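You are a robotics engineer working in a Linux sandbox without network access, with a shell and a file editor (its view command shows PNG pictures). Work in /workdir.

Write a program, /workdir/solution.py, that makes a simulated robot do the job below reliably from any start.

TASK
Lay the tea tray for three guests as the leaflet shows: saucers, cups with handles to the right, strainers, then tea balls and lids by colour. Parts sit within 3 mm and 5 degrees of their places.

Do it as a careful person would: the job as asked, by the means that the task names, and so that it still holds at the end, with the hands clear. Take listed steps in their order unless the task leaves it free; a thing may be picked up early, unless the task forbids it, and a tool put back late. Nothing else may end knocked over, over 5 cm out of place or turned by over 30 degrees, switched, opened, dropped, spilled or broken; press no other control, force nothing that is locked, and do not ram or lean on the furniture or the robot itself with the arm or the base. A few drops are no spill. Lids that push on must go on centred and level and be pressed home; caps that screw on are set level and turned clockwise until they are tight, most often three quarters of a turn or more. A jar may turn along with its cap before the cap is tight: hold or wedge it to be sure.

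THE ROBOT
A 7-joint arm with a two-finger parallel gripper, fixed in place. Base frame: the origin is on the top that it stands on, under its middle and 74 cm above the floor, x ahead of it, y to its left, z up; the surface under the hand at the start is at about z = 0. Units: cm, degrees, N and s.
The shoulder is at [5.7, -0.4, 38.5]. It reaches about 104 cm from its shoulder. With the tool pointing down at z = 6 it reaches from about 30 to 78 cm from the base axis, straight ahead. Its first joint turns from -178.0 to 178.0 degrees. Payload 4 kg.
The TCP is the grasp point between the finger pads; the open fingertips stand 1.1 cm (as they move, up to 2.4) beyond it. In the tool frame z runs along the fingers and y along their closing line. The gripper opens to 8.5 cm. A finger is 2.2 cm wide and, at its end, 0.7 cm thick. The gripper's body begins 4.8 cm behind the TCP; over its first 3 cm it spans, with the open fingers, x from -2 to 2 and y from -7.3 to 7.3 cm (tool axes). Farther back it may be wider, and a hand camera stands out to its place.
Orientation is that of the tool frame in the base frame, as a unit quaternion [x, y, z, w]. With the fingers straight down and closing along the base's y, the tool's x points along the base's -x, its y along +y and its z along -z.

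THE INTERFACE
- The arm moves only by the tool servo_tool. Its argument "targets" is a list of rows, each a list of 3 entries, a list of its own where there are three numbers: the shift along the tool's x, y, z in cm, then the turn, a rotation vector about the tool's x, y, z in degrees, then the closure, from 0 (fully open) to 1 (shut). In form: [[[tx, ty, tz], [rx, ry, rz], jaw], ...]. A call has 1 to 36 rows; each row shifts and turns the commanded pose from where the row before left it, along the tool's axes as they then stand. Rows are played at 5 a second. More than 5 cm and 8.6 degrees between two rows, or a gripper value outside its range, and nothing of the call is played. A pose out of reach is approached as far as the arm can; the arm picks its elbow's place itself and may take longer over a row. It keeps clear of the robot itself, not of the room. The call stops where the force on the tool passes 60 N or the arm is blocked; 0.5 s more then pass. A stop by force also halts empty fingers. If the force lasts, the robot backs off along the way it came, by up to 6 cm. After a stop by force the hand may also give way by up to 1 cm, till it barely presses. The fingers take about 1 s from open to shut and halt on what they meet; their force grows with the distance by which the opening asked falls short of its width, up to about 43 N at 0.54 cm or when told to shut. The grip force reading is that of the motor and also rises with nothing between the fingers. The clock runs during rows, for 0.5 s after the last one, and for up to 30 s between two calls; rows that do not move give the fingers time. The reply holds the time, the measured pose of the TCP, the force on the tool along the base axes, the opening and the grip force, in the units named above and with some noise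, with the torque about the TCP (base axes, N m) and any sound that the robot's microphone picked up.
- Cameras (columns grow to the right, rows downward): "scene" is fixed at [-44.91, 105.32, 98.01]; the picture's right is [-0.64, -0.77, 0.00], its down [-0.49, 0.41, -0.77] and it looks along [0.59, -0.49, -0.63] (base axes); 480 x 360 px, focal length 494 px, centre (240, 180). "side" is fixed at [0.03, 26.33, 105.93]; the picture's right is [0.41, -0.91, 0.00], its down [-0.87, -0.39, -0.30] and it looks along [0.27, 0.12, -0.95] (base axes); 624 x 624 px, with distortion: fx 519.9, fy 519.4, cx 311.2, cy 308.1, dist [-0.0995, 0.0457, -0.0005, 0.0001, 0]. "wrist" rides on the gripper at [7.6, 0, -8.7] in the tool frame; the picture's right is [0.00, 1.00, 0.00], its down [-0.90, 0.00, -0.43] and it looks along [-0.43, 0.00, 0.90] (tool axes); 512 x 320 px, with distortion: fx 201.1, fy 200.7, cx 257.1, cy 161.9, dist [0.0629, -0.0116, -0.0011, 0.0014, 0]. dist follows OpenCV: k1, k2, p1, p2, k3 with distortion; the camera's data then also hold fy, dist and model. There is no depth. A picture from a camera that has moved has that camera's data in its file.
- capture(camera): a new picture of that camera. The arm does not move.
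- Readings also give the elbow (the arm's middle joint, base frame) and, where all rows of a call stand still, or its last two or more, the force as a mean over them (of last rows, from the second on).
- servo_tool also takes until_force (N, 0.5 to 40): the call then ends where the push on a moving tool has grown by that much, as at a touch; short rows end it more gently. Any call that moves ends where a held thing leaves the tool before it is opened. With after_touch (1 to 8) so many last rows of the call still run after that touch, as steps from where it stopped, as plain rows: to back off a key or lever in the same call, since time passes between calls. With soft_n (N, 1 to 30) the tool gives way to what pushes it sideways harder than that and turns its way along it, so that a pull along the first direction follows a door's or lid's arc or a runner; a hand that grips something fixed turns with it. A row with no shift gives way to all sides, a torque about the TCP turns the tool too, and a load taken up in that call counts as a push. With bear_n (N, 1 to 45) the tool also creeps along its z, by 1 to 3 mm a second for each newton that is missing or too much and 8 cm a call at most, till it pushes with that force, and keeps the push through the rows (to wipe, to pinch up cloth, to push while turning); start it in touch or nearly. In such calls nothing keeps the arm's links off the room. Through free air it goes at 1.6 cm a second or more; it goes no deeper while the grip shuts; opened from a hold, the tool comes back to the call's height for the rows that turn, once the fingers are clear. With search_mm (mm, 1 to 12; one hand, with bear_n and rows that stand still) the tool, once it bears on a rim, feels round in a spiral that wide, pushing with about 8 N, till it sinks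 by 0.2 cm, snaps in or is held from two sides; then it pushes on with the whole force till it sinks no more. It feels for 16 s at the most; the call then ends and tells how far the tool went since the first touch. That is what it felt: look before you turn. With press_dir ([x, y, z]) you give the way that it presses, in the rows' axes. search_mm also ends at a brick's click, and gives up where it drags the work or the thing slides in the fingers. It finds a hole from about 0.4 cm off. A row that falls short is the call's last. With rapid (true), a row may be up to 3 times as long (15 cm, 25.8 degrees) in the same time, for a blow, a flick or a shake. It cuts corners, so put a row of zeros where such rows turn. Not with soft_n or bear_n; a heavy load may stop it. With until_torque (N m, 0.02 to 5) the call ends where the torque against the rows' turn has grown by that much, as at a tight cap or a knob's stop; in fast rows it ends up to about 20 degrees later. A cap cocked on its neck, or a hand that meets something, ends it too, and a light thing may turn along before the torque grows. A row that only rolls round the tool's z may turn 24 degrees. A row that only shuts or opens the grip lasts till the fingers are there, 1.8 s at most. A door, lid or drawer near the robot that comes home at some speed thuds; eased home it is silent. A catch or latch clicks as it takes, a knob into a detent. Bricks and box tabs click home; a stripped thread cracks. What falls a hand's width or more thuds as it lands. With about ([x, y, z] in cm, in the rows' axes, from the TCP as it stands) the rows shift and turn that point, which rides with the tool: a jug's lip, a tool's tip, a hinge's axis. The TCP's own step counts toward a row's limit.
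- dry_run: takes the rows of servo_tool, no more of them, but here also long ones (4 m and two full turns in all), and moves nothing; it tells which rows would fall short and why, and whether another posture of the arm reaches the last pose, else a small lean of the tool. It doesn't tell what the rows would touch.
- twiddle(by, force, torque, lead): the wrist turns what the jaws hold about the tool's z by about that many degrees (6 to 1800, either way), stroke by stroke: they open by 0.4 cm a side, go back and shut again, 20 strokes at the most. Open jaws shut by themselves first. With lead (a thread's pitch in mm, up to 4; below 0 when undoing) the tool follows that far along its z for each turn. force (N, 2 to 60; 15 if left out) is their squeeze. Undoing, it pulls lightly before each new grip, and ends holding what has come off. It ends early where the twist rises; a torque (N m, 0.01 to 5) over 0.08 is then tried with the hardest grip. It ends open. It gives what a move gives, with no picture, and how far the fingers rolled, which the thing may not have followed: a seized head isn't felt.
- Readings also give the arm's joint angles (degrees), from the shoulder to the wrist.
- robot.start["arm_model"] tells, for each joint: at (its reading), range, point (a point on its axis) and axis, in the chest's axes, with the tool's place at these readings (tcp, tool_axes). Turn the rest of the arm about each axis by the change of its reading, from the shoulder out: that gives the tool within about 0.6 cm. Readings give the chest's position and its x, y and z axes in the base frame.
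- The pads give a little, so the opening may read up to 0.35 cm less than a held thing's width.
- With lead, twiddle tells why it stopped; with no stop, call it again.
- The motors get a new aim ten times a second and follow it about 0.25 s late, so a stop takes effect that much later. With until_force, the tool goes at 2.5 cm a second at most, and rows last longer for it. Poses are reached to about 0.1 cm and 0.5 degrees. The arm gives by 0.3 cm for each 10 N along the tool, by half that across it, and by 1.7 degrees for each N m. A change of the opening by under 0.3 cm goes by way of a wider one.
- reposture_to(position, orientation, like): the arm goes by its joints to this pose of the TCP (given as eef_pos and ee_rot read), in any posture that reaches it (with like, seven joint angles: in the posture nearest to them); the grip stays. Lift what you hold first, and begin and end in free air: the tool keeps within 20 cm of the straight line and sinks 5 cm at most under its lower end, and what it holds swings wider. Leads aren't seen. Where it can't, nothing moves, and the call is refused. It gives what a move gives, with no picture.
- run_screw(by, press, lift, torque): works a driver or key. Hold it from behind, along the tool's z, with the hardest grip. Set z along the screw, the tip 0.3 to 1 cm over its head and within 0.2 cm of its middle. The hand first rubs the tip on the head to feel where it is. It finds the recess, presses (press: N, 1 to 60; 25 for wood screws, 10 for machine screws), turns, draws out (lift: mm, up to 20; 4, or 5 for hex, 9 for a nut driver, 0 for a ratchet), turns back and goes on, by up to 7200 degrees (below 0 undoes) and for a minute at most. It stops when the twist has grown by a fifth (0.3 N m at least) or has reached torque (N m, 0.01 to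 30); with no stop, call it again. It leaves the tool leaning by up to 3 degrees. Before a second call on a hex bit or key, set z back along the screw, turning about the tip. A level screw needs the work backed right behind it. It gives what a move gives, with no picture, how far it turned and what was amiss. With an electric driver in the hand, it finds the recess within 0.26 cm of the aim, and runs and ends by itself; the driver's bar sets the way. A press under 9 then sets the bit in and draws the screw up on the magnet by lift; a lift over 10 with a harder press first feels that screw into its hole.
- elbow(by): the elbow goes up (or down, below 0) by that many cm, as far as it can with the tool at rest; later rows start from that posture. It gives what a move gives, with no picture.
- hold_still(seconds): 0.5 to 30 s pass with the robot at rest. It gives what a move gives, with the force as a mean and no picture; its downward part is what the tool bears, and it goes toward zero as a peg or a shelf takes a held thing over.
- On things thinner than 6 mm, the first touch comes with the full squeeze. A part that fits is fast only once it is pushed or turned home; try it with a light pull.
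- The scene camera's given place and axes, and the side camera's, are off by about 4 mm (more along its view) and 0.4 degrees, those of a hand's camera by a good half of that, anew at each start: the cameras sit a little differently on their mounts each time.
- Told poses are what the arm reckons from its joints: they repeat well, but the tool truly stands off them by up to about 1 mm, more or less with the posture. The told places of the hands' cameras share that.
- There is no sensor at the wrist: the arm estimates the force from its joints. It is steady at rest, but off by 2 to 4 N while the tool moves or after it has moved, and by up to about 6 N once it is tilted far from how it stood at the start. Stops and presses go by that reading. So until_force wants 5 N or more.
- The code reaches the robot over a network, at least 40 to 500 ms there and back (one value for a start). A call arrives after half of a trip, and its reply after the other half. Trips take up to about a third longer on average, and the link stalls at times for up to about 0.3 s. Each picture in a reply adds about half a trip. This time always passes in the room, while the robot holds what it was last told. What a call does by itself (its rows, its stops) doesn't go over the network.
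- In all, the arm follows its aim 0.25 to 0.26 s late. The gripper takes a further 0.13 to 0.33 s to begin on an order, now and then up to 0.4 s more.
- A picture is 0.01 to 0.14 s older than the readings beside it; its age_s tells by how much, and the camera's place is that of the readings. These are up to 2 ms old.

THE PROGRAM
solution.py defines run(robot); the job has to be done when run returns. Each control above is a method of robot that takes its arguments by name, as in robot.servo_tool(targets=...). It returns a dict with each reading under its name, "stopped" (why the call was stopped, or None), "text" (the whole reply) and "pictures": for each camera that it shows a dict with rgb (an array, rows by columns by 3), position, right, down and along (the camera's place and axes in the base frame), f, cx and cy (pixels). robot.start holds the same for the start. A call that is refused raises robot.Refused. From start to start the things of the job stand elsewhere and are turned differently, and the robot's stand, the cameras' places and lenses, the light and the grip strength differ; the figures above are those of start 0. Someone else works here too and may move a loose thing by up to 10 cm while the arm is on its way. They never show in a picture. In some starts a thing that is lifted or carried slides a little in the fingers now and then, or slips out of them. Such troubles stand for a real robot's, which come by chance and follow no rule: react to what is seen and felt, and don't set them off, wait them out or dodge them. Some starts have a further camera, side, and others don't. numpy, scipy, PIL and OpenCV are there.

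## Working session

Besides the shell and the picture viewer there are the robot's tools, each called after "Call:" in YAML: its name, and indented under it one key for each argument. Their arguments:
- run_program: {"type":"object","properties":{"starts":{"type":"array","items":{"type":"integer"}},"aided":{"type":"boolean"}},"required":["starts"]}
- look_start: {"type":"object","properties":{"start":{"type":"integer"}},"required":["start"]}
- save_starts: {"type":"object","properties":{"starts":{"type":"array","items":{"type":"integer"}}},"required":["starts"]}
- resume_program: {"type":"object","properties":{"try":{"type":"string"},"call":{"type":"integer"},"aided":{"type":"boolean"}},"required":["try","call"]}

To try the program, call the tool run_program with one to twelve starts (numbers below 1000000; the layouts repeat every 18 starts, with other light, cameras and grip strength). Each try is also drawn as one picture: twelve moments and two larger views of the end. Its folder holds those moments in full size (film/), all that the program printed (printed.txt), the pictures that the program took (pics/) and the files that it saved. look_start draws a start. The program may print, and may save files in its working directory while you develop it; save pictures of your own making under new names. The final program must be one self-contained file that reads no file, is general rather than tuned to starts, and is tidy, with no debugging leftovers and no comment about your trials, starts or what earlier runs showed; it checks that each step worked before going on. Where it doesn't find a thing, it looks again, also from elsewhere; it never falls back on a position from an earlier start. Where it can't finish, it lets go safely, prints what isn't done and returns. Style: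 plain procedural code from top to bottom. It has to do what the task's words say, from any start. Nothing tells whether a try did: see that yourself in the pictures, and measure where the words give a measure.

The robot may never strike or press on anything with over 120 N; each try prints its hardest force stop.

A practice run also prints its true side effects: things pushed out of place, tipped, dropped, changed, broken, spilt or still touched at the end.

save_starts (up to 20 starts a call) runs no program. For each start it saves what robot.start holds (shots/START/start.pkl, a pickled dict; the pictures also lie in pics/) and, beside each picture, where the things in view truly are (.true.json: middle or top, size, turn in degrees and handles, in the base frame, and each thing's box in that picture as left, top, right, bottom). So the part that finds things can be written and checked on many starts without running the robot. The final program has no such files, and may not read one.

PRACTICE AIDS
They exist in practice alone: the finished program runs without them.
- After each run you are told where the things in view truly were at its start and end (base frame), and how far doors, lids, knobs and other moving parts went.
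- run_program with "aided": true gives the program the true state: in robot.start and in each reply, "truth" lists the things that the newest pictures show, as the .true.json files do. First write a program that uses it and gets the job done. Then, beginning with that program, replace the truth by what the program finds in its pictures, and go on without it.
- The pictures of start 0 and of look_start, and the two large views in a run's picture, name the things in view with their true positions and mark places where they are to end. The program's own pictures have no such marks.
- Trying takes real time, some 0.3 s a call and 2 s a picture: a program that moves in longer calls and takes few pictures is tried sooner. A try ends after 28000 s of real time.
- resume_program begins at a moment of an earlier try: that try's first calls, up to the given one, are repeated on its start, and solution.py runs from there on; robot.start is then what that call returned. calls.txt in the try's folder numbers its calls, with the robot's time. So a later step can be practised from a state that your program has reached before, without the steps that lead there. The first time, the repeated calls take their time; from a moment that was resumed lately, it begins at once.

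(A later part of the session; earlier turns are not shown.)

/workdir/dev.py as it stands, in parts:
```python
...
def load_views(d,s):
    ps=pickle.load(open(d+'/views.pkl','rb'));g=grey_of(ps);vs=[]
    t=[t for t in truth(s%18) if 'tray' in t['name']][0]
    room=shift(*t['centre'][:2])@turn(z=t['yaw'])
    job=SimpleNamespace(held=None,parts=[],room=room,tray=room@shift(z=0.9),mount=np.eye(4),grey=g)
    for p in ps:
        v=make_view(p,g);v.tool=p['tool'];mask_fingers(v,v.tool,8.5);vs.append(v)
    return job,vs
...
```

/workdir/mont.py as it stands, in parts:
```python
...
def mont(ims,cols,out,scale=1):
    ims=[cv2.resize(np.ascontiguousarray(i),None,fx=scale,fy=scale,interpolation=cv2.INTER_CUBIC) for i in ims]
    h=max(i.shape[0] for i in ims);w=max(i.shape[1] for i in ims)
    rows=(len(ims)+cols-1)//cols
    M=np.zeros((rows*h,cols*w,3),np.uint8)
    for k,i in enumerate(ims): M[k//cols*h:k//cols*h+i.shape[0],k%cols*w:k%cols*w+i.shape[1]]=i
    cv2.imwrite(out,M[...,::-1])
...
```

```bash
cd /workdir; ls; ls src; cat src/p1.py
```

```text
base.py
cam.py
colstat.py
dev.py
handchk.py
mont.py
pics
runs
shots
solution.py
src
start0
t1.py
tr.py
vview.py
collect.py
p1.py
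p2.py
"""Lay the tea tray for three guests: saucers, cups, strainers, tea balls and lids.

Units are cm, degrees and N. A pose is a 4 x 4 matrix in the base frame. A part's own frame
has its origin in the middle of its foot, z along its axis and, on a cup, x towards the
handle. The tray's frame has x to the right and y towards the leaflet.
"""
from types import SimpleNamespace

import cv2
import numpy as np
from scipy.spatial.transform import Rotation

# ---------------------------------------------------------------- the set and the robot

COLOURS = ("yellow", "red", "green")  # from left to right, as on the leaflet
RING_X = (-10.5, 0.0, 10.5)
TRAY_HALF = (16.25, 5.75)
TRAY_WALL, TRAY_FLOOR, TRAY_TOP = 0.5, 0.6, 3.0
MAT_TOP = 0.9

RADIUS = {"saucer": 4.4, "cup": 3.0, "strainer": 2.9, "ball": 1.3, "lid": 3.0}
HEIGHT = {"saucer": 2.0, "cup": 7.2, "strainer": 4.5, "ball": 2.6, "lid": 3.4}
# What the hand keeps clear of, as cylinders: radius, from height, to height.
BULK = {"saucer": [(4.4, 1.1, 2.0), (2.6, 0, 1.1)], "cup": [(3.0, 0, 7.2)],
        "strainer": [(2.9, 0, 4.5)], "ball": [(1.3, 0.5, 2.1), (1.0, 0, 2.6)],
        "lid": [(3.0, 0, 1.4), (2.0, 0, 1.85), (0.8, 0, 3.4)]}
HANDLE_BOX = ((2.9, -0.45, 1.9), (5.5, 0.45, 6.4))

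# Furniture of the work place as boxes, round the spot where the tray is first seen.
MAT_BOX = ((-41.3, -21.7, -1), (41.3, 10.7, MAT_TOP))
FURNITURE = [((-99, -99, -9), (150, 99, 0)),  # table
             ((-99, 31.5, 0), (150, 99, 99)),  # wall
             ((-99, 9, 63), (150, 99, 99)),  # shelf
             ((49.8, -3, 0), (150, 12, 5)), ((50, 4.7, 0), (61.5, 10.6, 15)),  # conference set
             ((65, 11, 0), (150, 99, 32))]
LEAFLET_BOX, LEAFLET_FOOT, LEAFLET_LEAN = ((-22.5, 0, 0), (21, 30, 31)), 12.0, 27
STAND = [((-13, -13.5, 0), (12.5, 21.5, 10.3)), ((1, -5, 0), (11, 5, 44))]  # base frame

SHOULDER = np.array([6.0, 0.0, 38.5])
WRIST_BACK = 31.0  # from the TCP back to the wrist's middle joint
REACH = (25.5, 72.3)  # from the shoulder to that joint
LENS = np.array([7.6, 0.0, -8.7])  # the wrist camera in the tool frame
FULL_GAP = 8.5
UP = np.array([0.0, 0.0, 1.0])


class Trouble(Exception):
    """A step did not work."""


# ---------------------------------------------------------------- geometry

def unit(v):
    return v / np.maximum(np.linalg.norm(v, axis=-1, keepdims=True), 1e-9)


def shift(x=0.0, y=0.0, z=0.0):
    pose = np.eye(4)
    pose[:3, 3] = x, y, z
    return pose


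def turn(x=0.0, y=0.0, z=0.0):
    pose = np.eye(4)
    pose[:3, :3] = cv2.Rodrigues(np.radians([float(x), float(y), float(z)]))[0]
    return pose


def inverse(pose):
    return np.linalg.inv(pose)


def apply(pose, points):
    return np.asarray(points, float) @ pose[:3, :3].T + pose[:3, 3]


def turn_of(pose):
    return np.degrees(Rotation.from_matrix(pose[..., :3, :3]).as_rotvec())


def bearing(v):
    return np.degrees(np.arctan2(v[..., 1], v[..., 0]))


def wrap(angle):
    return (angle + 180) % 360 - 180


def tilt_of(pose):
    return np.degrees(np.arccos(np.clip(pose[2, 2], -1, 1)))


def flat_gap(a, b):
    return np.linalg.norm(np.asarray(a)[..., :2] - np.asarray(b)[..., :2], axis=-1)


def swing_to(start, end):
    """The smallest rotation that takes one direction to another."""
    axis = np.cross(start, end)
    return turn(*unit(axis) * np.degrees(np.arctan2(np.linalg.norm(axis), start @ end)))


def between(a, b, share):
    pose = a @ turn(*turn_of(inverse(a) @ b) * share)
    pose[:3, 3] = a[:3, 3] + (b[:3, 3] - a[:3, 3]) * share
    return pose


def circle(radius, height, count=72):
    angles = np.arange(count) * 2 * np.pi / count
    return np.stack([radius * np.cos(angles), radius * np.sin(angles), np.full(count, height)], 1)


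def hand_down(side, lean=0.0):
    """Fingers down, the camera at bearing `side`, the fingertips swung towards it by `lean`."""
    return turn(z=side) @ turn(x=180) @ turn(y=lean)


def middle(part):
    return apply(part.pose, [0, 0, HEIGHT[part.kind] / 2])


# ---------------------------------------------------------------- clearance and reach

def fingertip(gap):
    """How far the fingertips stand beyond the TCP at this opening."""
    return np.sqrt(5.75 ** 2 - (gap / 2 - 0.55) ** 2) - 3.3


def finger_balls(gap, side):
    """One finger with its linkage as balls (x, y, z, radius) in the tool frame."""
    tip = fingertip(gap)
    pad = [(x, gap / 2 + y, tip - back, 0) for x in (-1.1, 0, 1.1)
           for back, thick in ((0, 0.75), (0.9, 0.8), (1.8, 1.15), (2.7, 1.6), (3.7, 2.2))
           for y in (0, thick)]
    links = [(x, (1 - k) * (gap / 2 + 2.2) + k * (5.3 + gap / 10),
              (1 - k) * (tip - 5.1) - k * (7.3 + gap / 6), 1.0)
             for x in (-1, 1) for k in np.linspace(0, 1, 4)]
    return np.array(pad + links) * [1, side, 1, 1]


def hand_balls(*gaps):
    body = [(0, 0, -10, 4.2), (0, 0, -14, 4.3), (-4.5, 0, -11.5, 2.3), (8.2, 0, -10, 2.3)]
    body += [(0, 0, z, 4.6) for z in (-18, -22, -26, -30, -33)]
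    body += [(5.8, y, -17, 2.8) for y in (-2.5, 0, 2.5)]
    return np.vstack([body] + [finger_balls(gap, side) for gap in gaps for side in (-1, 1)])


def part_balls(kind, pose):
    """Points on a part's surface, in the form of hand_balls."""
    points = [circle(r, h, 12) for r, *ends in BULK[kind] for h in ends]
    if kind == "cup":
        points += [circle(3.0, 3.6, 12), [(5.5, 0, h) for h in (2.2, 4.2, 6.2)]]
    return np.pad(apply(pose, np.vstack(points)), ((0, 0), (0, 1)))


def box(pose, corners):
    low, high = np.array(corners, float)
    return inverse(pose @ shift(*(low + high) / 2)), (high - low) / 2


def part_solids(part):
    solids = [(inverse(part.pose @ shift(z=(low + high) / 2)), np.array([r, (high - low) / 2]))
              for r, low, high in BULK[part.kind]]
    return solids + ([box(part.pose, HANDLE_BOX)] if part.kind == "cup" else [])


def obstacles(job, without=()):
    """All that the hand could meet, as (inverse pose, half sizes) of boxes and cylinders."""
    (x, y), wall = TRAY_HALF, TRAY_WALL
    tray = [((-x, -y, 0), (x, y, TRAY_FLOOR))]
    tray += [((-x, low, 0), (x, low + wall, TRAY_TOP)) for low in (-y, y - wall)]
    tray += [((low, -y, 0), (low + wall, y, TRAY_TOP)) for low in (-x, x - wall)]
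    solids = [box(np.eye(4), corners) for corners in STAND]
    solids += [box(job.room, corners) for corners in FURNITURE + [MAT_BOX]]
    solids += [box(job.room @ shift(y=LEAFLET_FOOT) @ turn(x=-LEAFLET_LEAN), LEAFLET_BOX)]
    solids += [box(job.tray, corners) for corners in tray]
    for part in job.parts:
        if part.pose is not None and part is not job.held and all(part is not p for p in without):
            solids += part_solids(part)
    return solids


def distance(solids, points, enough=9.0):
    """How far each point is from the nearest solid, below zero inside one."""
    flat = points.reshape(-1, 3).T.astype(np.float32)
    least = np.full(flat.shape[1], enough, np.float32)
    for frame, half in solids:
        local = np.abs(frame[:3, :3].astype(np.float32) @ flat + frame[:3, 3:].astype(np.float32))
        if len(half) == 2:
            local = np.stack([np.sqrt(local[0] ** 2 + local[1] ** 2), local[2]])
        over = local - half[:, None].astype(np.float32)
        away = np.sqrt((np.maximum(over, 0) ** 2).sum(0)) + np.minimum(over.max(0), 0)
        least = np.minimum(least, away)
    return least.reshape(points.shape[:-1])


def clearance(solids, balls, poses):
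    """For each pose, the least distance of the balls from the solids."""
    poses = np.asarray(poses).reshape(-1, 4, 4)
    points = np.einsum("nij,kj->nki", poses[:, :3, :3], balls[:, :3]) + poses[:, None, :3, 3]
    return (distance(solids, points) - balls[:, 3]).min(1)


def strain(poses):
    """How awkward each tool pose is for the arm; 10 and more is out of reach."""
    poses = np.asarray(poses).reshape(-1, 4, 4)
    wrist = poses[:, :3, 3] - WRIST_BACK * poses[:, :3, 2] - SHOULDER
    span, radius = np.linalg.norm(wrist, axis=1), np.linalg.norm(wrist[:, :2], axis=1)
    twist = np.abs(wrap(bearing(poses[:, :3, 0]) - bearing(poses[:, :3, 3] - SHOULDER)))
    inward = -np.einsum("ni,ni->n", poses[:, :2, 2], unit(wrist[:, :2]))
    out = (span > REACH[1]) | (radius < REACH[0]) | (twist > 160) | (inward > 0.8 - span / 150)
    edge = np.maximum(span - REACH[1] + 3, 0) + np.maximum(REACH[0] + 2 - radius, 0)
    return 10 * out + 0.1 * edge + np.maximum(twist - 100, 0) / 60 + twist / 900


# ---------------------------------------------------------------- moving

def tool_pose(job):
    pose = shift(*job.now["eef_pos"])
    pose[:3, :3] = Rotation.from_quat(job.now["ee_rot"]).as_matrix()
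    return pose


def closure(gap):
    return float(np.interp(gap, [0, 2.13, 4.23, 6.44, 8.12, FULL_GAP], [1, 0.75, 0.5, 0.25, 0.056, 0]))


def paced(path, step):
    """Poses along a path, one a row, that ease in and out."""
    path = np.asarray(path)
    lengths = np.linalg.norm(np.diff(path[:, :3, 3], axis=0), axis=1)
    turns = np.linalg.norm(turn_of(inverse(path[:-1]) @ path[1:]), axis=1)
    marks = np.r_[0, np.cumsum(np.maximum(lengths / step, turns / min(8, 4 * step)) + 1e-9)]
    ramp = 3 if step > 2 else 2 if step > 0.5 else 1
    count = int(np.ceil(marks[-1])) + ramp - 1
    speeds = np.minimum(ramp, np.minimum(np.arange(count) + 1, count - np.arange(count)))
    places = np.interp(np.cumsum(speeds) / speeds.sum() * marks[-1], marks, np.arange(len(path)))
    starts = np.minimum(places.astype(int), len(path) - 2)
    return [between(path[i], path[i + 1], place - i) for i, place in zip(starts, places)]


def play(job, poses, **options):
    """Send the poses as rows. Tells why the arm stopped early, or None."""
    poses = np.array([tool_pose(job)] + list(poses))
    steps = inverse(poses[:-1]) @ poses[1:]
    rows = [[step[:3, 3].tolist(), angles.tolist(), job.jaw]
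            for step, angles in zip(steps, turn_of(steps))]
    for first in range(0, len(rows), 36):
        job.now = job.robot.servo_tool(targets=rows[first:first + 36], **options)
        if job.now["stopped"]:
            return job.now["stopped"]
    return None


def follow(job, legs, step=4.0):
    """Go along paths through free air and come to rest at the end."""
    poses = [pose for leg in legs for pose in paced(leg, step)]
    stopped = play(job, poses + poses[-1:] * 2)
    missed = np.linalg.norm(tool_pose(job)[:3, 3] - poses[-1][:3, 3])
    if stopped or missed > 0.8:
        raise Trouble(stopped or f"the arm fell {missed:.1f} cm short")


def move(job, goal, step=2.0):
    follow(job, [[tool_pose(job), goal]], step)


def feel(job, goal, step, force=7):
    """Go straight to the goal, but stop at a touch. Tells why it stopped, or None."""
    return play(job, paced([tool_pose(job), goal], step), until_force=force)


def set_gap(job, gap):
    job.jaw = closure(gap)
    play(job, [tool_pose(job)])


def polar(pose):
    """Bearing, radius and height round the first joint, with the hand's twist and lean."""
    place = pose[:3, 3] - SHOULDER * [1, 1, 0]
    local = turn(z=-bearing(place)) @ pose
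    lean = swing_to(-UP, local[:3, 2])
    twist = bearing((lean.T @ local)[:3, 0])
    return np.r_[bearing(place), np.hypot(*place[:2]), place[2], twist, turn_of(lean)[:2]]


def from_polar(around, radius, height, twist, lean_x, lean_y):
    return (shift(*SHOULDER[:2]) @ turn(z=around) @ shift(radius, 0, height)
            @ turn(lean_x, lean_y) @ hand_down(twist))


def travel(job, goal, gap=None):
    """Go up, round the base and down to the goal, by the lowest way that is clear."""
    here = tool_pose(job)
    start, end = polar(here), polar(goal)
    if abs(start[3]) > 150 and start[3] * job.now["joint angles"][6] < 0:
        start[3] -= 360 * np.sign(start[3])
    gaps = [job.now["finger_gap"]] + ([] if gap is None else [gap])
    balls = hand_balls(*gaps)
    if job.held:
        balls = np.vstack([balls, part_balls(job.held.kind, job.grip)])
    solids = obstacles(job)
    wanted = min(2.0, clearance(solids, balls, [here, goal]).min() - 0.1)
    share = np.linspace(0, 1, 33)[:, None]
    bow = np.minimum(1, np.sin(share[:, 0] * np.pi) * 1.5)
    best = None
    for rise, pull in sorted(((r, p) for r in range(0, 20, 2) for p in (0, 0.4, 0.8)),
                             key=lambda way: way[0] + 6 * way[1]):
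        way = start + (end - start) * share
        level = min(start[2], end[2]) + rise
        way[:, 2] = np.maximum(way[:, 2], level)
        way[:, 1] += pull * bow * (40 - way[:, 1])
        way[:, 4:] *= 1 - pull * bow[:, None]
        arc = [from_polar(*values) for values in way]
        ends = [between(a, b, k) for a, b in ((here, arc[0]), (arc[-1], goal)) for k in (0.3, 0.6)]
        wrists = np.array(arc)[:, :3, 3] - WRIST_BACK * np.array(arc)[:, :3, 2] - SHOULDER
        span = np.linalg.norm(wrists, axis=1)
        score = clearance(solids, balls, arc + ends).min()
        score -= 2 * max(0, span.max() - REACH[1] - 0.5, REACH[0] - 0.7 - span.min())
        if best is None or score > best[0] + 0.05:
            best = score, arc
        if score >= wanted:
            break
    score, arc = best
    if score < min(wanted, 0.2):
        raise Trouble("there is no clear way for the hand")
    if gap is not None:
        job.jaw = closure(gap)
    legs = [[here, arc[0]], arc, [arc[-1], goal]]
    follow(job, [leg for leg in legs if leg is arc or abs(leg[0][2, 3] - leg[1][2, 3]) > 0.01])


def view_pose(job, point, distance, side=None):
    """A tool pose from which the wrist camera sees the point, if possible from bearing `side`."""
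    aim = unit(np.array([-0.2, 0, 1]))
    ways = [(s, lean) for s in range(0, 360, 15) for lean in (0, -12, 12, -24, 24, 36)]
    poses = np.array([shift(*point) @ hand_down(*way) @ shift(*-(LENS + aim * distance))
                      for way in ways])
    sides, leans = np.array(ways).T
    if side is None:
        side = bearing(tool_pose(job)[:3, 0])
    room = clearance(obstacles(job), hand_balls(FULL_GAP), poses)
    cost = strain(poses) + np.abs(leans) / 40 + np.abs(wrap(sides - side)) / 60
    cost += 2 * np.maximum(3 - room, 0) + 10 * (room < 1)
    if cost.min() >= 10:
        raise Trouble("the camera cannot get there")
    return poses[cost.argmin()]
```

```bash
cd /workdir; cat src/p2.py; echo ------; cat src/collect.py; echo ------; cat dev.py; echo ------; cat t1.py; echo -----; cat tr.py; echo ----; cat cam.py; echo ----; cat mont.py
```

```text
# ---------------------------------------------------------------- pictures

def revolved(*profile):
    return np.vstack([circle(r, h) for r, h in profile])


def ball_points(radius, count):
    return revolved(*[(radius * np.cos(a), radius * np.sin(a))
                      for a in np.linspace(-1.5, 1.5, count)])


HANDLE_LINE = [(2.9, 0, 6.0), (4.3, 0, 5.95), (5.08, 0, 5.2), (5.08, 0, 3.4), (4.3, 0, 2.6), (2.9, 0, 2.3)]
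# What the camera sees of a part: convex pieces for its outline, and rims (radius, height,
# +1 if the part lies within that circle, -1 if it lies round it).
PIECES = {"saucer": [revolved((4.4, 1.62), (4.4, 2.0), (2.2, 0.55)), revolved((2.5, 0), (2.5, 0.45))],
          "cup": [revolved((2.1, 0), (3.0, 1.4), (3.0, 7.1), (2.9, 7.2))]
          + [np.vstack([ball_points(0.42, 7)[::4] + end for end in ends])
             for ends in zip(HANDLE_LINE, HANDLE_LINE[1:])],
          "strainer": [revolved((2.9, 3.4), (2.9, 4.45)), revolved((2.55, 0), (2.55, 3.4))],
          "ball": [ball_points(1.3, 21)[::2] + [0, 0, 1.3]],
          "lid": [revolved((3.0, 0.65), (3.0, 1.05), (2.1, 1.6), (0.6, 1.85)),
                  revolved((0.55, 1.85), (0.77, 2.5), (0.77, 3.05), (0.5, 3.4))]}
RIMS = {"cup": [(2.6, 7.2, -1)], "strainer": [(2.3, 4.5, -1), (2.85, 4.5, 1)]}
# Hue range and least strength of each colour, in the plane of log(R / G) and log(G / B).
HUES = {"red": (-25, 30, 0.3), "bamboo": (48, 68, 0.35), "yellow": (68, 95, 0.4),
        "green": (100, 175, 0.17)}
RING_RADIUS, RING_WIDTH, RING_HEIGHT = 2.85, 0.42, 0.8


def chroma(rgb):
    logs = np.log(rgb + 4)
    return logs[..., :2] - logs[..., 1:]


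def grey_of(pictures):
    """The colour cast of a camera, from the grey things in its pictures."""
    rgb = np.vstack([cv2.blur(p["rgb"], (3, 3))[::3, ::3].reshape(-1, 3) for p in pictures]).astype(float)
    tints = chroma(rgb)
    return np.median(tints[(np.linalg.norm(tints, axis=1) < 0.35) & (rgb.mean(1) > 45)], axis=0)


def make_view(picture, grey):
    told = shift(*picture["position"])
    told[:3, :3] = Rotation.from_matrix(
        np.stack([picture["right"], picture["down"], picture["along"]], 1)).as_matrix()
    raw = picture["rgb"].astype(np.float32)
    tint = chroma(cv2.GaussianBlur(raw, (0, 0), 0.9)) - grey
    hue, strength = bearing(tint), np.linalg.norm(tint, axis=-1)
    lit = cv2.blur(raw.max(-1), (3, 3)) > 28
    masks = {name: ((hue > low) & (hue < high) & (strength > least) & lit).astype(np.float32)
             for name, (low, high, least) in HUES.items()}
    return SimpleNamespace(
        told=told, pose=told, rgb=cv2.GaussianBlur(raw, (0, 0), 0.6), masks=masks,
        focal=np.array([picture["f"], picture.get("fy", picture["f"])]),
        centre=np.array([picture["cx"], picture["cy"]]),
        dist=np.array(picture.get("dist", np.zeros(5)), float),
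        free=np.pad(np.ones(np.array(raw.shape[:2]) - 4, np.float32), 2))


def project(view, points, pose=None):
    local = apply(inverse(view.pose if pose is None else pose), points)
    depth = np.maximum(local[..., 2], 1e-3)
    x, y = local[..., 0] / depth, local[..., 1] / depth
    k1, k2, p1, p2, k3 = view.dist
    r2 = np.minimum(x * x + y * y, 3.0)
    gain = 1 + r2 * (k1 + r2 * (k2 + r2 * k3))
    x, y = np.clip(x, -9, 9), np.clip(y, -9, 9)
    bent = np.stack([x * gain + 2 * p1 * x * y + p2 * (r2 + 2 * x * x),
                     y * gain + 2 * p2 * x * y + p1 * (r2 + 2 * y * y)], -1)
    return bent * view.focal + view.centre


def point_at(view, pixel, height):
    """Where the sight line through a pixel meets a level plane."""
    matrix = np.array([[view.focal[0], 0, view.centre[0]], [0, view.focal[1], view.centre[1]], [0, 0, 1]])
    line = cv2.undistortPoints(np.array([[pixel]], float), matrix, view.dist).ravel()
    line = view.pose[:3, :3] @ np.r_[line, 1]
    return view.pose[:3, 3] + line * (height - view.pose[2, 3]) / min(line[2], -0.05)


def sample(image, pixels):
    grid = np.asarray(pixels, np.float32)
    grid = grid[None] if grid.ndim == 2 else grid
    values = cv2.remap(image, grid, None, cv2.INTER_LINEAR, borderMode=cv2.BORDER_CONSTANT)
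    return values.reshape(np.shape(pixels)[:-1] + image.shape[2:])


def mask_fingers(view, tool, gap):
    """Mark the pixels that the hand covers."""
    blocks = [np.array([(x, y, z) for x in (-2, 2) for y in (-3, 3) for z in (-6.2, -7)], float)]
    for side in (-1, 1):
        balls = finger_balls(gap, side)
        pad, links = balls[balls[:, 3] == 0, :3], balls[balls[:, 3] > 0, :3]
        root = pad[pad[:, 2] < pad[:, 2].min() + 0.1]
        knuckle = [(x, side * y, z) for x in (-2, 2)
                   for y, z in ((gap / 2 + 0.2, fingertip(gap) - 4.3), (1.0, -7.0))]
        blocks += [pad, np.vstack([root, knuckle, links + [0.6, side, 0], links - [0.6, 0, 0]])]
    covered = np.zeros(view.free.shape, np.uint8)
    for block in blocks:
        hull = cv2.convexHull(project(view, apply(tool, block)).round().astype(np.int32))
        cv2.fillConvexPoly(covered, hull, 1)
    view.free[cv2.dilate(covered, np.ones((9, 9), np.uint8)) > 0] = 0


def look(job):
    """A new picture from the wrist camera."""
    view = make_view(job.robot.capture(camera="wrist")["pictures"]["wrist"], job.grey)
    view.pose = view.told @ job.mount
    view.tool = tool_pose(job)
    mask_fingers(view, view.tool, job.now["finger_gap"])
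    return view


# ---------------------------------------------------------------- fitting shapes to edges

def normals_of(pixels, ahead):
    along = unit(ahead - pixels)
    return np.stack([along[:, 1], -along[:, 0]], 1)


def rim_points(view, pose, radius, height, side):
    points = circle(radius, height, 60)
    pixels = project(view, apply(pose, points))
    normals = normals_of(np.roll(pixels, 1, 0), np.roll(pixels, -1, 0))
    return points, normals * side * np.sign((normals * (pixels - pixels.mean(0))).sum())


def outline(view, kind, pose):
    """Points on a part's visible edges, in its frame, with normals in the picture that point off it."""
    hulls = []
    for piece in PIECES[kind]:
        pixels = project(view, apply(pose, piece))
        order = cv2.convexHull(pixels.astype(np.float32), returnPoints=False).ravel()
        order = np.r_[order, order[0]]
        hulls.append((piece[order], pixels[order], normals_of(pixels[order[:-1]], pixels[order[1:]])))
    found = []
    for piece, pixels, normals in hulls:
        marks = np.r_[0, np.cumsum(np.linalg.norm(np.diff(pixels, axis=0), axis=1))]
        places = np.linspace(0, marks[-1], int(np.clip(marks[-1] / 2.5, 16, 160)), endpoint=False)
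        index = np.minimum(np.searchsorted(marks, places, side="right") - 1, len(normals) - 1)
        points = np.stack([np.interp(places, marks, piece[:, i]) for i in range(3)], 1)
        probes = project(view, apply(pose, points)) + 1.5 * normals[index]
        free = np.ones(len(points), bool)
        for other, corners, outward in hulls:
            if other is not piece:
                free &= (probes @ outward.T - (corners[:-1] * outward).sum(1)).max(1) > 0.5
        found.append((points[free], normals[index][free]))
    eye = apply(inverse(pose), view.pose[:3, 3])
    for radius, height, side in RIMS.get(kind, []):
        if unit(eye - [0, 0, height])[2] > 0.3:
            found.append(rim_points(view, pose, radius, height, side))
    return np.vstack([p for p, _ in found]), np.vstack([n for _, n in found])


def in_sight(view, points, blockers):
    """Which points are in the picture and hidden by neither the hand nor a solid."""
    seen = sample(view.free, project(view, points)) > 0.99
    if blockers:
        steps = np.r_[0.5:4:0.35, 4:14:0.7][:, None, None]
        rays = points + steps * unit(view.pose[:3, 3] - points)
        seen &= (distance(blockers, rays) > np.minimum(0.08 * steps[..., 0] - 0.05, 0.25)).all(0)
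    return seen


def strongest(scores, offsets, reach):
    """Offset and height of the best peak in each row, nearer ones preferred."""
    inner = scores[:, 1:-1]
    peaks = (inner >= scores[:, :-2]) & (inner >= scores[:, 2:])
    best = (inner * peaks * np.exp(-0.7 * (offsets[1:-1] / reach) ** 2)).argmax(1) + 1
    left, top, right = (scores[np.arange(len(best)), best + k] for k in (-1, 0, 1))
    part = np.clip((left - right) / np.minimum(2 * (left - 2 * top + right), -1e-6), -0.5, 0.5)
    return offsets[best] + part * (offsets[1] - offsets[0]), top * peaks.any(1)


def find_edges(view, part, pixels, normals, reach):
    """How far along each normal the part's edge is, and how clear it is, from 0 to 1."""
    offsets = np.arange(-reach - 0.5, reach + 0.6, 0.5)

    def along(image, extra):
        return sample(image, pixels[:, None] + (offsets + extra)[:, None] * normals[:, None])

    change = along(view.rgb, -0.75) - along(view.rgb, 0.75)
    scores = np.linalg.norm(change, axis=-1)
    if part.colour:
        mask = view.masks[part.colour]
        within = np.maximum(along(mask, -1.0), along(mask, -2.0))
        scores = np.sqrt(scores * 12) * np.clip(within - 0.8 * along(mask, 3.0), 0, 1).round(0)
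    elif part.kind == "saucer":
        scores = np.maximum(change.min(-1), 0) * 1.7
    offset, top = strongest(scores, offsets, reach)
    return offset, np.clip(top / 12, 0, 1)


def solve(residuals, weights, values, spread, scale):
    """Two robust Gauss-Newton steps; `spread` says how far each value may be from zero."""
    for _ in range(2):
        now = residuals(values)
        slopes = np.stack([(residuals(values + 0.01 * e) - now) / 0.01 for e in np.eye(len(values))], 1)
        weight = weights / (1 + (now / scale) ** 2) / (2 * scale) ** 2
        matrix = slopes.T @ (slopes * weight[:, None]) + np.diag(1 / spread ** 2)
        values = values - np.linalg.solve(matrix, slopes.T @ (weight * now) + values / spread ** 2)
    return values


def fit(part, guess, views, spread, reaches=(8, 5, 3, 2), blockers=(), axes=np.eye(4)):
    """The pose near `guess` that puts the part's outline on edges, and how well it does.

    `spread` is how far the pose may shift (cm) and turn (degrees) along `axes`. The score is
    the share of the visible outline that lies on edges; `seen` counts whole outlines in sight.
    """
    frame = axes.copy()
    frame[:3, 3] = apply(guess, [0, 0, HEIGHT[part.kind] / 2])
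    within = inverse(frame) @ guess

    def posed(values):
        return frame @ shift(*values[:3]) @ turn(*values[3:]) @ within

    def matches(reach):
        pose, found, seen = posed(values), [], 0
        for view in views:
            if sample(view.free, project(view, apply(pose, PIECES[part.kind][0][::9]))).max() > 0:
                points, normals = outline(view, part.kind, pose)
                keep = in_sight(view, apply(pose, points), blockers)
                if keep.mean() > 0.2:
                    points, normals, seen = points[keep], normals[keep], seen + keep.mean()
                    pixels = project(view, apply(pose, points))
                    offset, weight = find_edges(view, part, pixels, normals, reach)
                    found.append((view, points, normals, pixels + offset[:, None] * normals, weight))
        return found, seen

    def residuals(trial):
        pose = posed(trial)
        return np.concatenate([((project(view, apply(pose, points)) - edges) * normals).sum(1)
                               for view, points, normals, edges, _ in pairs])

    values, spread = np.zeros(6), np.array(spread, float)
    for reach in reaches:
        pairs, seen = matches(reach)
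        if not pairs:
            return SimpleNamespace(pose=guess, score=0.0, seen=0.0)
        weights = np.concatenate([pair[4] for pair in pairs])
        values = solve(residuals, weights, values, spread, max(0.5, reach / 4))
    score = np.mean(np.minimum(1.5 * weights, 1) * np.exp(-(residuals(values) / 1.3) ** 2))
    return SimpleNamespace(pose=posed(values), score=score, seen=seen)


def ring_matches(view, tray, reach, blockers=()):
    """Points on the tray's three dark rings, their normals, where they show, and how clearly."""
    rims = [rim_points(view, tray @ shift(x), RING_RADIUS, RING_HEIGHT, 1) for x in RING_X]
    points = np.vstack([rim[0] + [x, 0, 0] for rim, x in zip(rims, RING_X)])
    normals = np.vstack([rim[1] for rim in rims])
    world = apply(tray, points)
    pixels = project(view, world)
    size = view.focal[0] / np.maximum(apply(inverse(view.pose), world)[:, 2], 5)
    half = (size * RING_WIDTH / 2)[:, None]
    offsets = np.arange(-reach - 0.5, reach + 0.6, 0.5)
    red = np.ascontiguousarray(view.rgb[..., 0])

    def along(extra):
        return sample(red, pixels[:, None] + (offsets + extra)[..., None] * normals[:, None])

    inner, outer = along(-half - 1) - along(-half + 1), along(half + 1) - along(half - 1)
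    scores = np.sqrt(np.maximum(inner, 0) * np.maximum(outer, 0))
    offset, top = strongest(scores, offsets, reach)
    keep = in_sight(view, world, blockers)
    return points, normals, pixels + offset[:, None] * normals, np.clip(top / 12, 0, 1) * keep, keep


def fit_tray(job, guess, views, spread, reaches, blockers=()):
    """Fit the tray's pose (x, y, z, turn) and, with six more spreads, the camera's seat."""
    def poses(values):
        seat = shift(*values[4:7]) @ turn(*values[7:]) if len(values) > 4 else np.eye(4)
        return guess @ shift(*values[:3]) @ turn(z=values[3]), job.mount @ seat

    def residuals(trial):
        tray, mount = poses(trial)
        return np.concatenate([((project(view, apply(tray, points), view.told @ mount) - edges)
                                * normals).sum(1) for view, (points, normals, edges, *_) in zip(views, pairs)])

    values, spread = np.zeros(len(spread)), np.array(spread, float)
    for reach in reaches:
        tray, mount = poses(values)
        for view in views:
            view.pose = view.told @ mount
        pairs = [ring_matches(view, tray, reach, blockers) for view in views]
        weights = np.concatenate([pair[3] for pair in pairs])
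        values = solve(residuals, weights, values, spread, max(0.5, reach / 4))
    count = sum(pair[4].sum() for pair in pairs)
    score = np.sum(np.minimum(1.5 * weights, 1) * np.exp(-(residuals(values) / 1.3) ** 2)) / max(count, 1)
    tray, mount = poses(values)
    return SimpleNamespace(pose=tray, mount=mount, score=score, seen=count / 60)
------

import pickle
def run(robot):
    t=[t for t in robot.start['truth'] if 'tray' in t['name']][0]
    room=shift(*t['centre'][:2])@turn(z=t['yaw'])
    job=SimpleNamespace(robot=robot,now=robot.start,jaw=0.0,held=None,parts=[],room=room,tray=room@shift(z=0.9))
    views=[]
    for u,v,d,s in [(0,-4,32,90),(-28,-2,32,90),(-26,-8,30,170),(-3,0,23,180),(0,-20,32,90),(3,0,23,0),(32,2,32,20),(32,-4,32,120)]:
        g=view_pose(job,apply(room,[u,v,2]),d,s+t['yaw'])
        try: travel(job,g)
        except Trouble as e: print('TROUBLE',e)
        e=inverse(g)@tool_pose(job)
        print(np.round(polar(g)),np.round(e[:3,3],2),np.round(turn_of(e),2),job.now['joint angles'],job.now['time'])
        p=dict(robot.capture(camera='wrist')['pictures']['wrist']);p['tool']=tool_pose(job);views.append(p)
    pickle.dump(views,open('views.pkl','wb'))
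------
import pickle,glob,sys,time,json
exec(''.join(open(f'src/{n}.py').read() for n in ('p1','p2','p3','p4') if glob.glob(f'src/{n}.py')))
from mont import mont
from tr import truth
np.set_printoptions(precision=2,suppress=True,linewidth=170)
def load_views(d,s):
    ps=pickle.load(open(d+'/views.pkl','rb'));g=grey_of(ps);vs=[]
    t=[t for t in truth(s%18) if 'tray' in t['name']][0]
    room=shift(*t['centre'][:2])@turn(z=t['yaw'])
    job=SimpleNamespace(held=None,parts=[],room=room,tray=room@shift(z=0.9),mount=np.eye(4),grey=g)
    for p in ps:
        v=make_view(p,g);v.tool=p['tool'];mask_fingers(v,v.tool,8.5);vs.append(v)
    return job,vs
def crop(view,pts3,size=300,pad=1.25,centre=None,gain=1.4,extra=None):
    uv=project(view,pts3);lo,hi=uv.min(0),uv.max(0);c=(lo+hi)/2;k=size/((hi-lo).max()*pad+6)
    im=cv2.warpAffine(view.rgb,np.array([[k,0,size/2-k*c[0]],[0,k,size/2-k*c[1]]]),(size,size),flags=cv2.INTER_CUBIC)
    im=np.clip(im*gain,0,255).astype(np.uint8)
    ok=sample(view.free,uv)>0.99
    for p,o in zip(uv,ok): cv2.circle(im,tuple(((p-c)*k+size/2).round().astype(int).tolist()),1,(0,255,255) if o else (255,0,255),-1)
    return im
def show(view,kind,pose,size=300):
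    return crop(view,apply(pose,outline(view,kind,pose)[0]),size)
------
exec(open('dev.py').read())
for s in (0,2):
  for sp,rr,hh in ((10.5,2.85,.8),(10.4,2.85,.8),(10.6,2.85,.8),(10.5,2.8,.8),(10.5,2.9,.8),(10.5,2.75,.8)):
    RING_X=(-sp,0,sp);RING_RADIUS=rr;RING_HEIGHT=hh
    job,vs=load_views(f'runs/007_start{s}',s)
    t0=time.time();r=fit_tray(job,job.tray,vs,[2,2,.1,3,.3,.3,.4,.4,.4,.4],(6,4,3,2,2))
    print(s,sp,rr,round(r.score,3),r.seen,r.pose[:3,3],bearing(r.pose[:3,0]),r.mount[:3,3],turn_of(r.mount),round(time.time()-t0,2))
-----
import json,glob,pickle
def truth(s):
    best={}
    out=[]
    for c in ['side','scene','wrist']:
        try: d=json.load(open(f'shots/{s}/pics/000_{c}.true.json'))
        except: continue
        for t in d['things']:
            k=(t['name'],tuple(t.get('centre',[])))
            if k not in best: best[k]=t; out.append(t)
    return out
if __name__=='__main__':
  for s in range(18):
    d=pickle.load(open(f'shots/{s}/start.pkl','rb'))
    print('==',s,d['eef_pos'],d['ee_rot'],d['joint angles'],list(d['pictures']))
    for t in sorted(truth(s),key=lambda t:t['name'].split()[-1]): print('   ',t['name'],t['centre'],t['size'],t['yaw'],t['tilt'],t['foot_top_z'],{k:v for k,v in t.items() if k not in('name','centre','size','yaw','tilt','foot_top_z','box')} or '')
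----
import numpy as np, cv2, pickle
def project(cam,P):
    P=np.asarray(P,float)-cam['position']
    x=P@cam['right'];y=P@cam['down'];z=P@cam['along']
    x=x/z;y=y/z
    if 'dist' in cam:
        k1,k2,p1,p2,k3=cam['dist'];r2=x*x+y*y
        g=1+k1*r2+k2*r2*r2+k3*r2**3
        x,y=x*g+2*p1*x*y+p2*(r2+2*x*x),y*g+p1*(r2+2*y*y)+2*p2*x*y
    return np.stack([cam['cx']+cam['f']*x,cam['cy']+cam.get('fy',cam['f'])*y],-1)
def ray(cam,uv):
    uv=np.asarray(uv,float)
    K=np.array([[cam['f'],0,cam['cx']],[0,cam.get('fy',cam['f']),cam['cy']],[0,0,1]])
    n=cv2.undistortPointsIter(uv.reshape(-1,1,2),K,np.array(cam.get('dist',np.zeros(5)),float),None,None,(3,50,1e-9)).reshape(-1,2)
    d=n[:,:1]*cam['right']+n[:,1:]*cam['down']+cam['along']
    return (d/np.linalg.norm(d,axis=1,keepdims=True)).reshape(uv.shape[:-1]+(3,))
def trayframe(s):
    from tr import truth
    t=[t for t in truth(s) if 'tray' in t['name']][0];a=np.radians(t['yaw'])
    R=np.array([[np.cos(a),-np.sin(a),0],[np.sin(a),np.cos(a),0],[0,0,1]])
    return np.array([t['centre'][0],t['centre'][1],0]),R
def startpic(s,c): return pickle.load(open(f'shots/{s}/start.pkl','rb'))['pictures'][c]
----
import sys,pickle,cv2,numpy as np
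def load(f):
    if f.endswith('.pkl'): return pickle.load(open(f,'rb'))['rgb']
    return cv2.imread(f)[...,::-1]
def mont(ims,cols,out,scale=1):
    ims=[cv2.resize(np.ascontiguousarray(i),None,fx=scale,fy=scale,interpolation=cv2.INTER_CUBIC) for i in ims]
    h=max(i.shape[0] for i in ims);w=max(i.shape[1] for i in ims)
    rows=(len(ims)+cols-1)//cols
    M=np.zeros((rows*h,cols*w,3),np.uint8)
    for k,i in enumerate(ims): M[k//cols*h:k//cols*h+i.shape[0],k%cols*w:k%cols*w+i.shape[1]]=i
    cv2.imwrite(out,M[...,::-1])
if __name__=='__main__':
    mont([load(f) for f in sys.argv[3:]],int(sys.argv[1]),'pics/m.png',float(sys.argv[2]))
```

```bash
cd /workdir; python3 -c "
exec(open('dev.py').read())
for s in (0,2):
    job,vs=load_views(f'runs/007_start{s}',s)
    ims=[]
    for v in vs:
        im=np.clip(v.rgb*1.3,0,255).astype(np.uint8).copy()
        e=cv2.Canny((v.free*255).astype(np.uint8),50,100)>0
        im[e]=(255,0,255); ims.append(im)
    mont(ims,3,f'pics/v{s}.png',1)
"; python3 tr.py | head -60
```

```text
== 0 [36.78, 7.96, 34.1] [0.0, 1.0, 0.0, 0.001] [-40.5, 15.1, -66.1, 111.8, 15.6, 62.8, 147.9] ['scene', 'wrist', 'side']
    yellow tea ball [17.1, 61.4, 2.2] [2.6, 2.6, 2.6] -47.0 0 [0.9, 3.5] 
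    red tea ball [22.4, 63.3, 2.2] [2.6, 2.6, 2.6] 118.0 0 [0.9, 3.5] 
    green tea ball [29.5, 67.6, 2.2] [2.6, 2.6, 2.6] -74.0 0 [0.9, 3.5] 
    yellow tea cup [31.2, 2.2, 4.5] [8.5, 6.0, 7.2] -109.0 0 [0.9, 8.1] 
    red tea cup [42.3, 16.2, 4.5] [8.5, 6.0, 7.2] -90.0 0 [0.9, 8.1] 
    green tea cup [55.8, 11.8, 3.6] [8.5, 6.0, 7.2] 30.0 0 [0.0, 7.2] 
    yellow cup lid [13.5, 39.0, 1.8] [6.0, 6.0, 3.4] -24.0 3 [-0.1, 3.7] 
    red cup lid [26.3, 27.2, 2.6] [6.0, 6.0, 3.4] -88.0 0 [0.9, 4.3] 
    green cup lid [22.8, 50.0, 2.6] [6.0, 6.0, 3.4] -90.0 0 [0.9, 4.3] 
    saucer [41.8, 75.0, 1.9] [8.8, 8.8, 2.0] -90.0 0 [0.9, 2.9] 
    saucer [29.3, 75.0, 1.9] [8.8, 8.8, 2.0] -90.0 0 [0.9, 2.9] 
    saucer [40.3, 63.5, 1.9] [8.8, 8.8, 2.0] -90.0 0 [0.9, 2.9] 
    tea strainer [29.7, 17.8, 3.2] [5.8, 5.8, 4.5] -173.0 0 [0.9, 5.4] 
    tea strainer [22.3, 19.0, 3.2] [5.8, 5.8, 4.5] -90.0 0 [0.9, 5.4] 
    tea strainer [21.3, 9.5, 3.2] [5.8, 5.8, 4.5] -90.0 0 [0.9, 5.4] 
    bamboo tea tray [37.8, 40.0, 2.4] [32.5, 11.5, 3.0] -90.0 0 [0.9, 3.9] 
== 1 [29.45, 34.44, 29.17] [0.0, 1.0, 0.0, 0.0] [50.3, 22.0, -7.1, 101.9, 3.2, 56.3, 121.4] ['scene', 'wrist', 'side']
    yellow tea ball [11.6, 52.7, 1.3] [2.6, 2.6, 2.6] 172.0 0 [0.0, 2.6] 
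    red tea ball [11.4, 68.5, 1.3] [2.6, 2.6, 2.6] -87.0 0 [0.0, 2.6] 
    green tea ball [25.7, 61.6, 2.2] [2.6, 2.6, 2.6] 101.0 0 [0.9, 3.5] 
    yellow tea cup [31.1, 4.4, 4.5] [8.5, 6.0, 7.2] -6.0 0 [0.9, 8.1] 
    red tea cup [42.3, 16.2, 4.5] [8.5, 6.0, 7.2] -90.0 0 [0.9, 8.1] 
    green tea cup [44.0, -0.4, 4.5] [8.5, 6.0, 7.2] -23.0 0 [0.9, 8.1] 
    yellow cup lid [12.6, 41.1, 1.7] [6.0, 6.0, 3.4] 69.0 0 [0.0, 3.4] 
    red cup lid [14.1, 28.8, 2.2] [6.0, 6.0, 3.4] 7.0 16 [-0.3, 4.7] 
    green cup lid [22.8, 50.0, 2.6] [6.0, 6.0, 3.4] -90.0 0 [0.9, 4.3] 
    saucer [41.8, 75.0, 1.9] [8.8, 8.8, 2.0] -90.0 0 [0.9, 2.9] 
    saucer [29.3, 75.0, 1.9] [8.8, 8.8, 2.0] -90.0 0 [0.9, 2.9] 
    saucer [40.3, 63.5, 1.9] [8.8, 8.8, 2.0] -90.0 0 [0.9, 2.9] 
    tea strainer [31.1, 18.8, 3.2] [5.8, 5.8, 4.5] 171.0 0 [0.9, 5.4] 
    tea strainer [22.3, 19.0, 3.2] [5.8, 5.8, 4.5] -90.0 0 [0.9, 5.4] 
    tea strainer [21.3, 9.5, 3.2] [5.8, 5.8, 4.5] -90.0 0 [0.9, 5.4] 
    bamboo tea tray [37.8, 40.0, 2.4] [32.5, 11.5, 3.0] -90.0 0 [0.9, 3.9] 
== 2 [47.54, -17.44, 26.9] [0.0, 1.0, 0.0, 0.0] [0.7, 29.8, 35.0, 98.7, -19.8, 57.8, -138.5] ['scene', 'wrist', 'side']
    yellow tea ball [52.3, 32.7, 1.3] [2.6, 2.6, 2.6] 67.0 0 [0.0, 2.6] 
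    red tea ball [62.3, 37.8, 2.2] [2.6, 2.6, 2.6] 136.0 125 [0.0, 4.4] 
    green tea ball [64.9, 24.9, 2.4] [2.6, 2.6, 2.6] -135.0 0 [1.1, 3.7] 
    yellow tea cup [24.4, -19.5, 4.5] [8.5, 6.0, 7.2] -3.0 0 [0.9, 8.1] 
    red tea cup [41.4, -21.6, 4.5] [8.5, 6.0, 7.2] 137.0 0 [0.9, 8.1] 
    green tea cup [41.0, -36.7, 3.7] [8.5, 6.0, 7.2] -133.0 90 [-1.2, 8.5] 
    yellow cup lid [47.9, 11.5, 2.6] [6.0, 6.0, 3.4] -179.0 0 [0.9, 4.3] 
    red cup lid [34.2, 7.9, 2.6] [6.0, 6.0, 3.4] 82.0 0 [0.9, 4.3] 
    green cup lid [53.7, 19.1, 2.6] [6.0, 6.0, 3.4] 112.0 0 [0.9, 4.3] 
    saucer [82.6, 23.5, 1.9] [8.8, 8.8, 2.0] -135.0 0 [0.9, 2.9] 
    saucer [73.8, 32.3, 1.9] [8.8, 8.8, 2.0] -135.0 0 [0.9, 2.9] 
    saucer [73.4, 16.4, 1.9] [8.8, 8.8, 2.0] -135.0 0 [0.9, 2.9] 
    tea strainer [36.7, -11.5, 3.2] [5.8, 5.8, 4.5] -73.0 0 [0.9, 5.4] 
    tea strainer [29.2, -2.3, 3.2] [5.8, 5.8, 4.5] -135.0 0 [0.9, 5.4] 
    tea strainer [21.8, -8.3, 3.2] [5.8, 5.8, 4.5] -135.0 0 [0.9, 5.4] 
    bamboo tea tray [55.0, 1.6, 2.4] [32.5, 11.5, 3.0] -135.0 0 [0.9, 3.9] 
== 3 [53.68, 8.39, 24.85] [0.0, 1.0, 0.0, 0.0] [-21.4, 44.9, -54.8, 91.2, 39.5, 65.1, 137.1] ['scene', 'wrist', 'side']
    yellow tea ball [16.2, 58.4, 2.2] [2.6, 2.6, 2.6] -178.0 0 [0.9, 3.5] 
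    red tea ball [18.9, 63.3, 2.2] [2.6, 2.6, 2.6] 81.0 0 [0.9, 3.5] 
    green tea ball [25.6, 64.8, 2.2] [2.6, 2.6, 2.6] 95.0 0 [0.9, 3.5] 
    yellow tea cup [30.9, 1.1, 4.5] [8.5, 6.0, 7.2] -74.0 0 [0.9, 8.1] 
    red tea cup [42.3, 16.2, 4.5] [8.5, 6.0, 7.2] -90.0 0 [0.9, 8.1] 
    green tea cup [46.8, 5.5, 4.5] [8.5, 6.0, 7.2] 138.0 0 [0.9, 8.1] 
    yellow cup lid [8.2, 50.3, 1.7] [6.0, 6.0, 3.4] -105.0 0 [0.0, 3.4] 
    red cup lid [22.5, 32.4, 2.6] [6.0, 6.0, 3.4] 175.0 0 [0.9, 4.3] 
```

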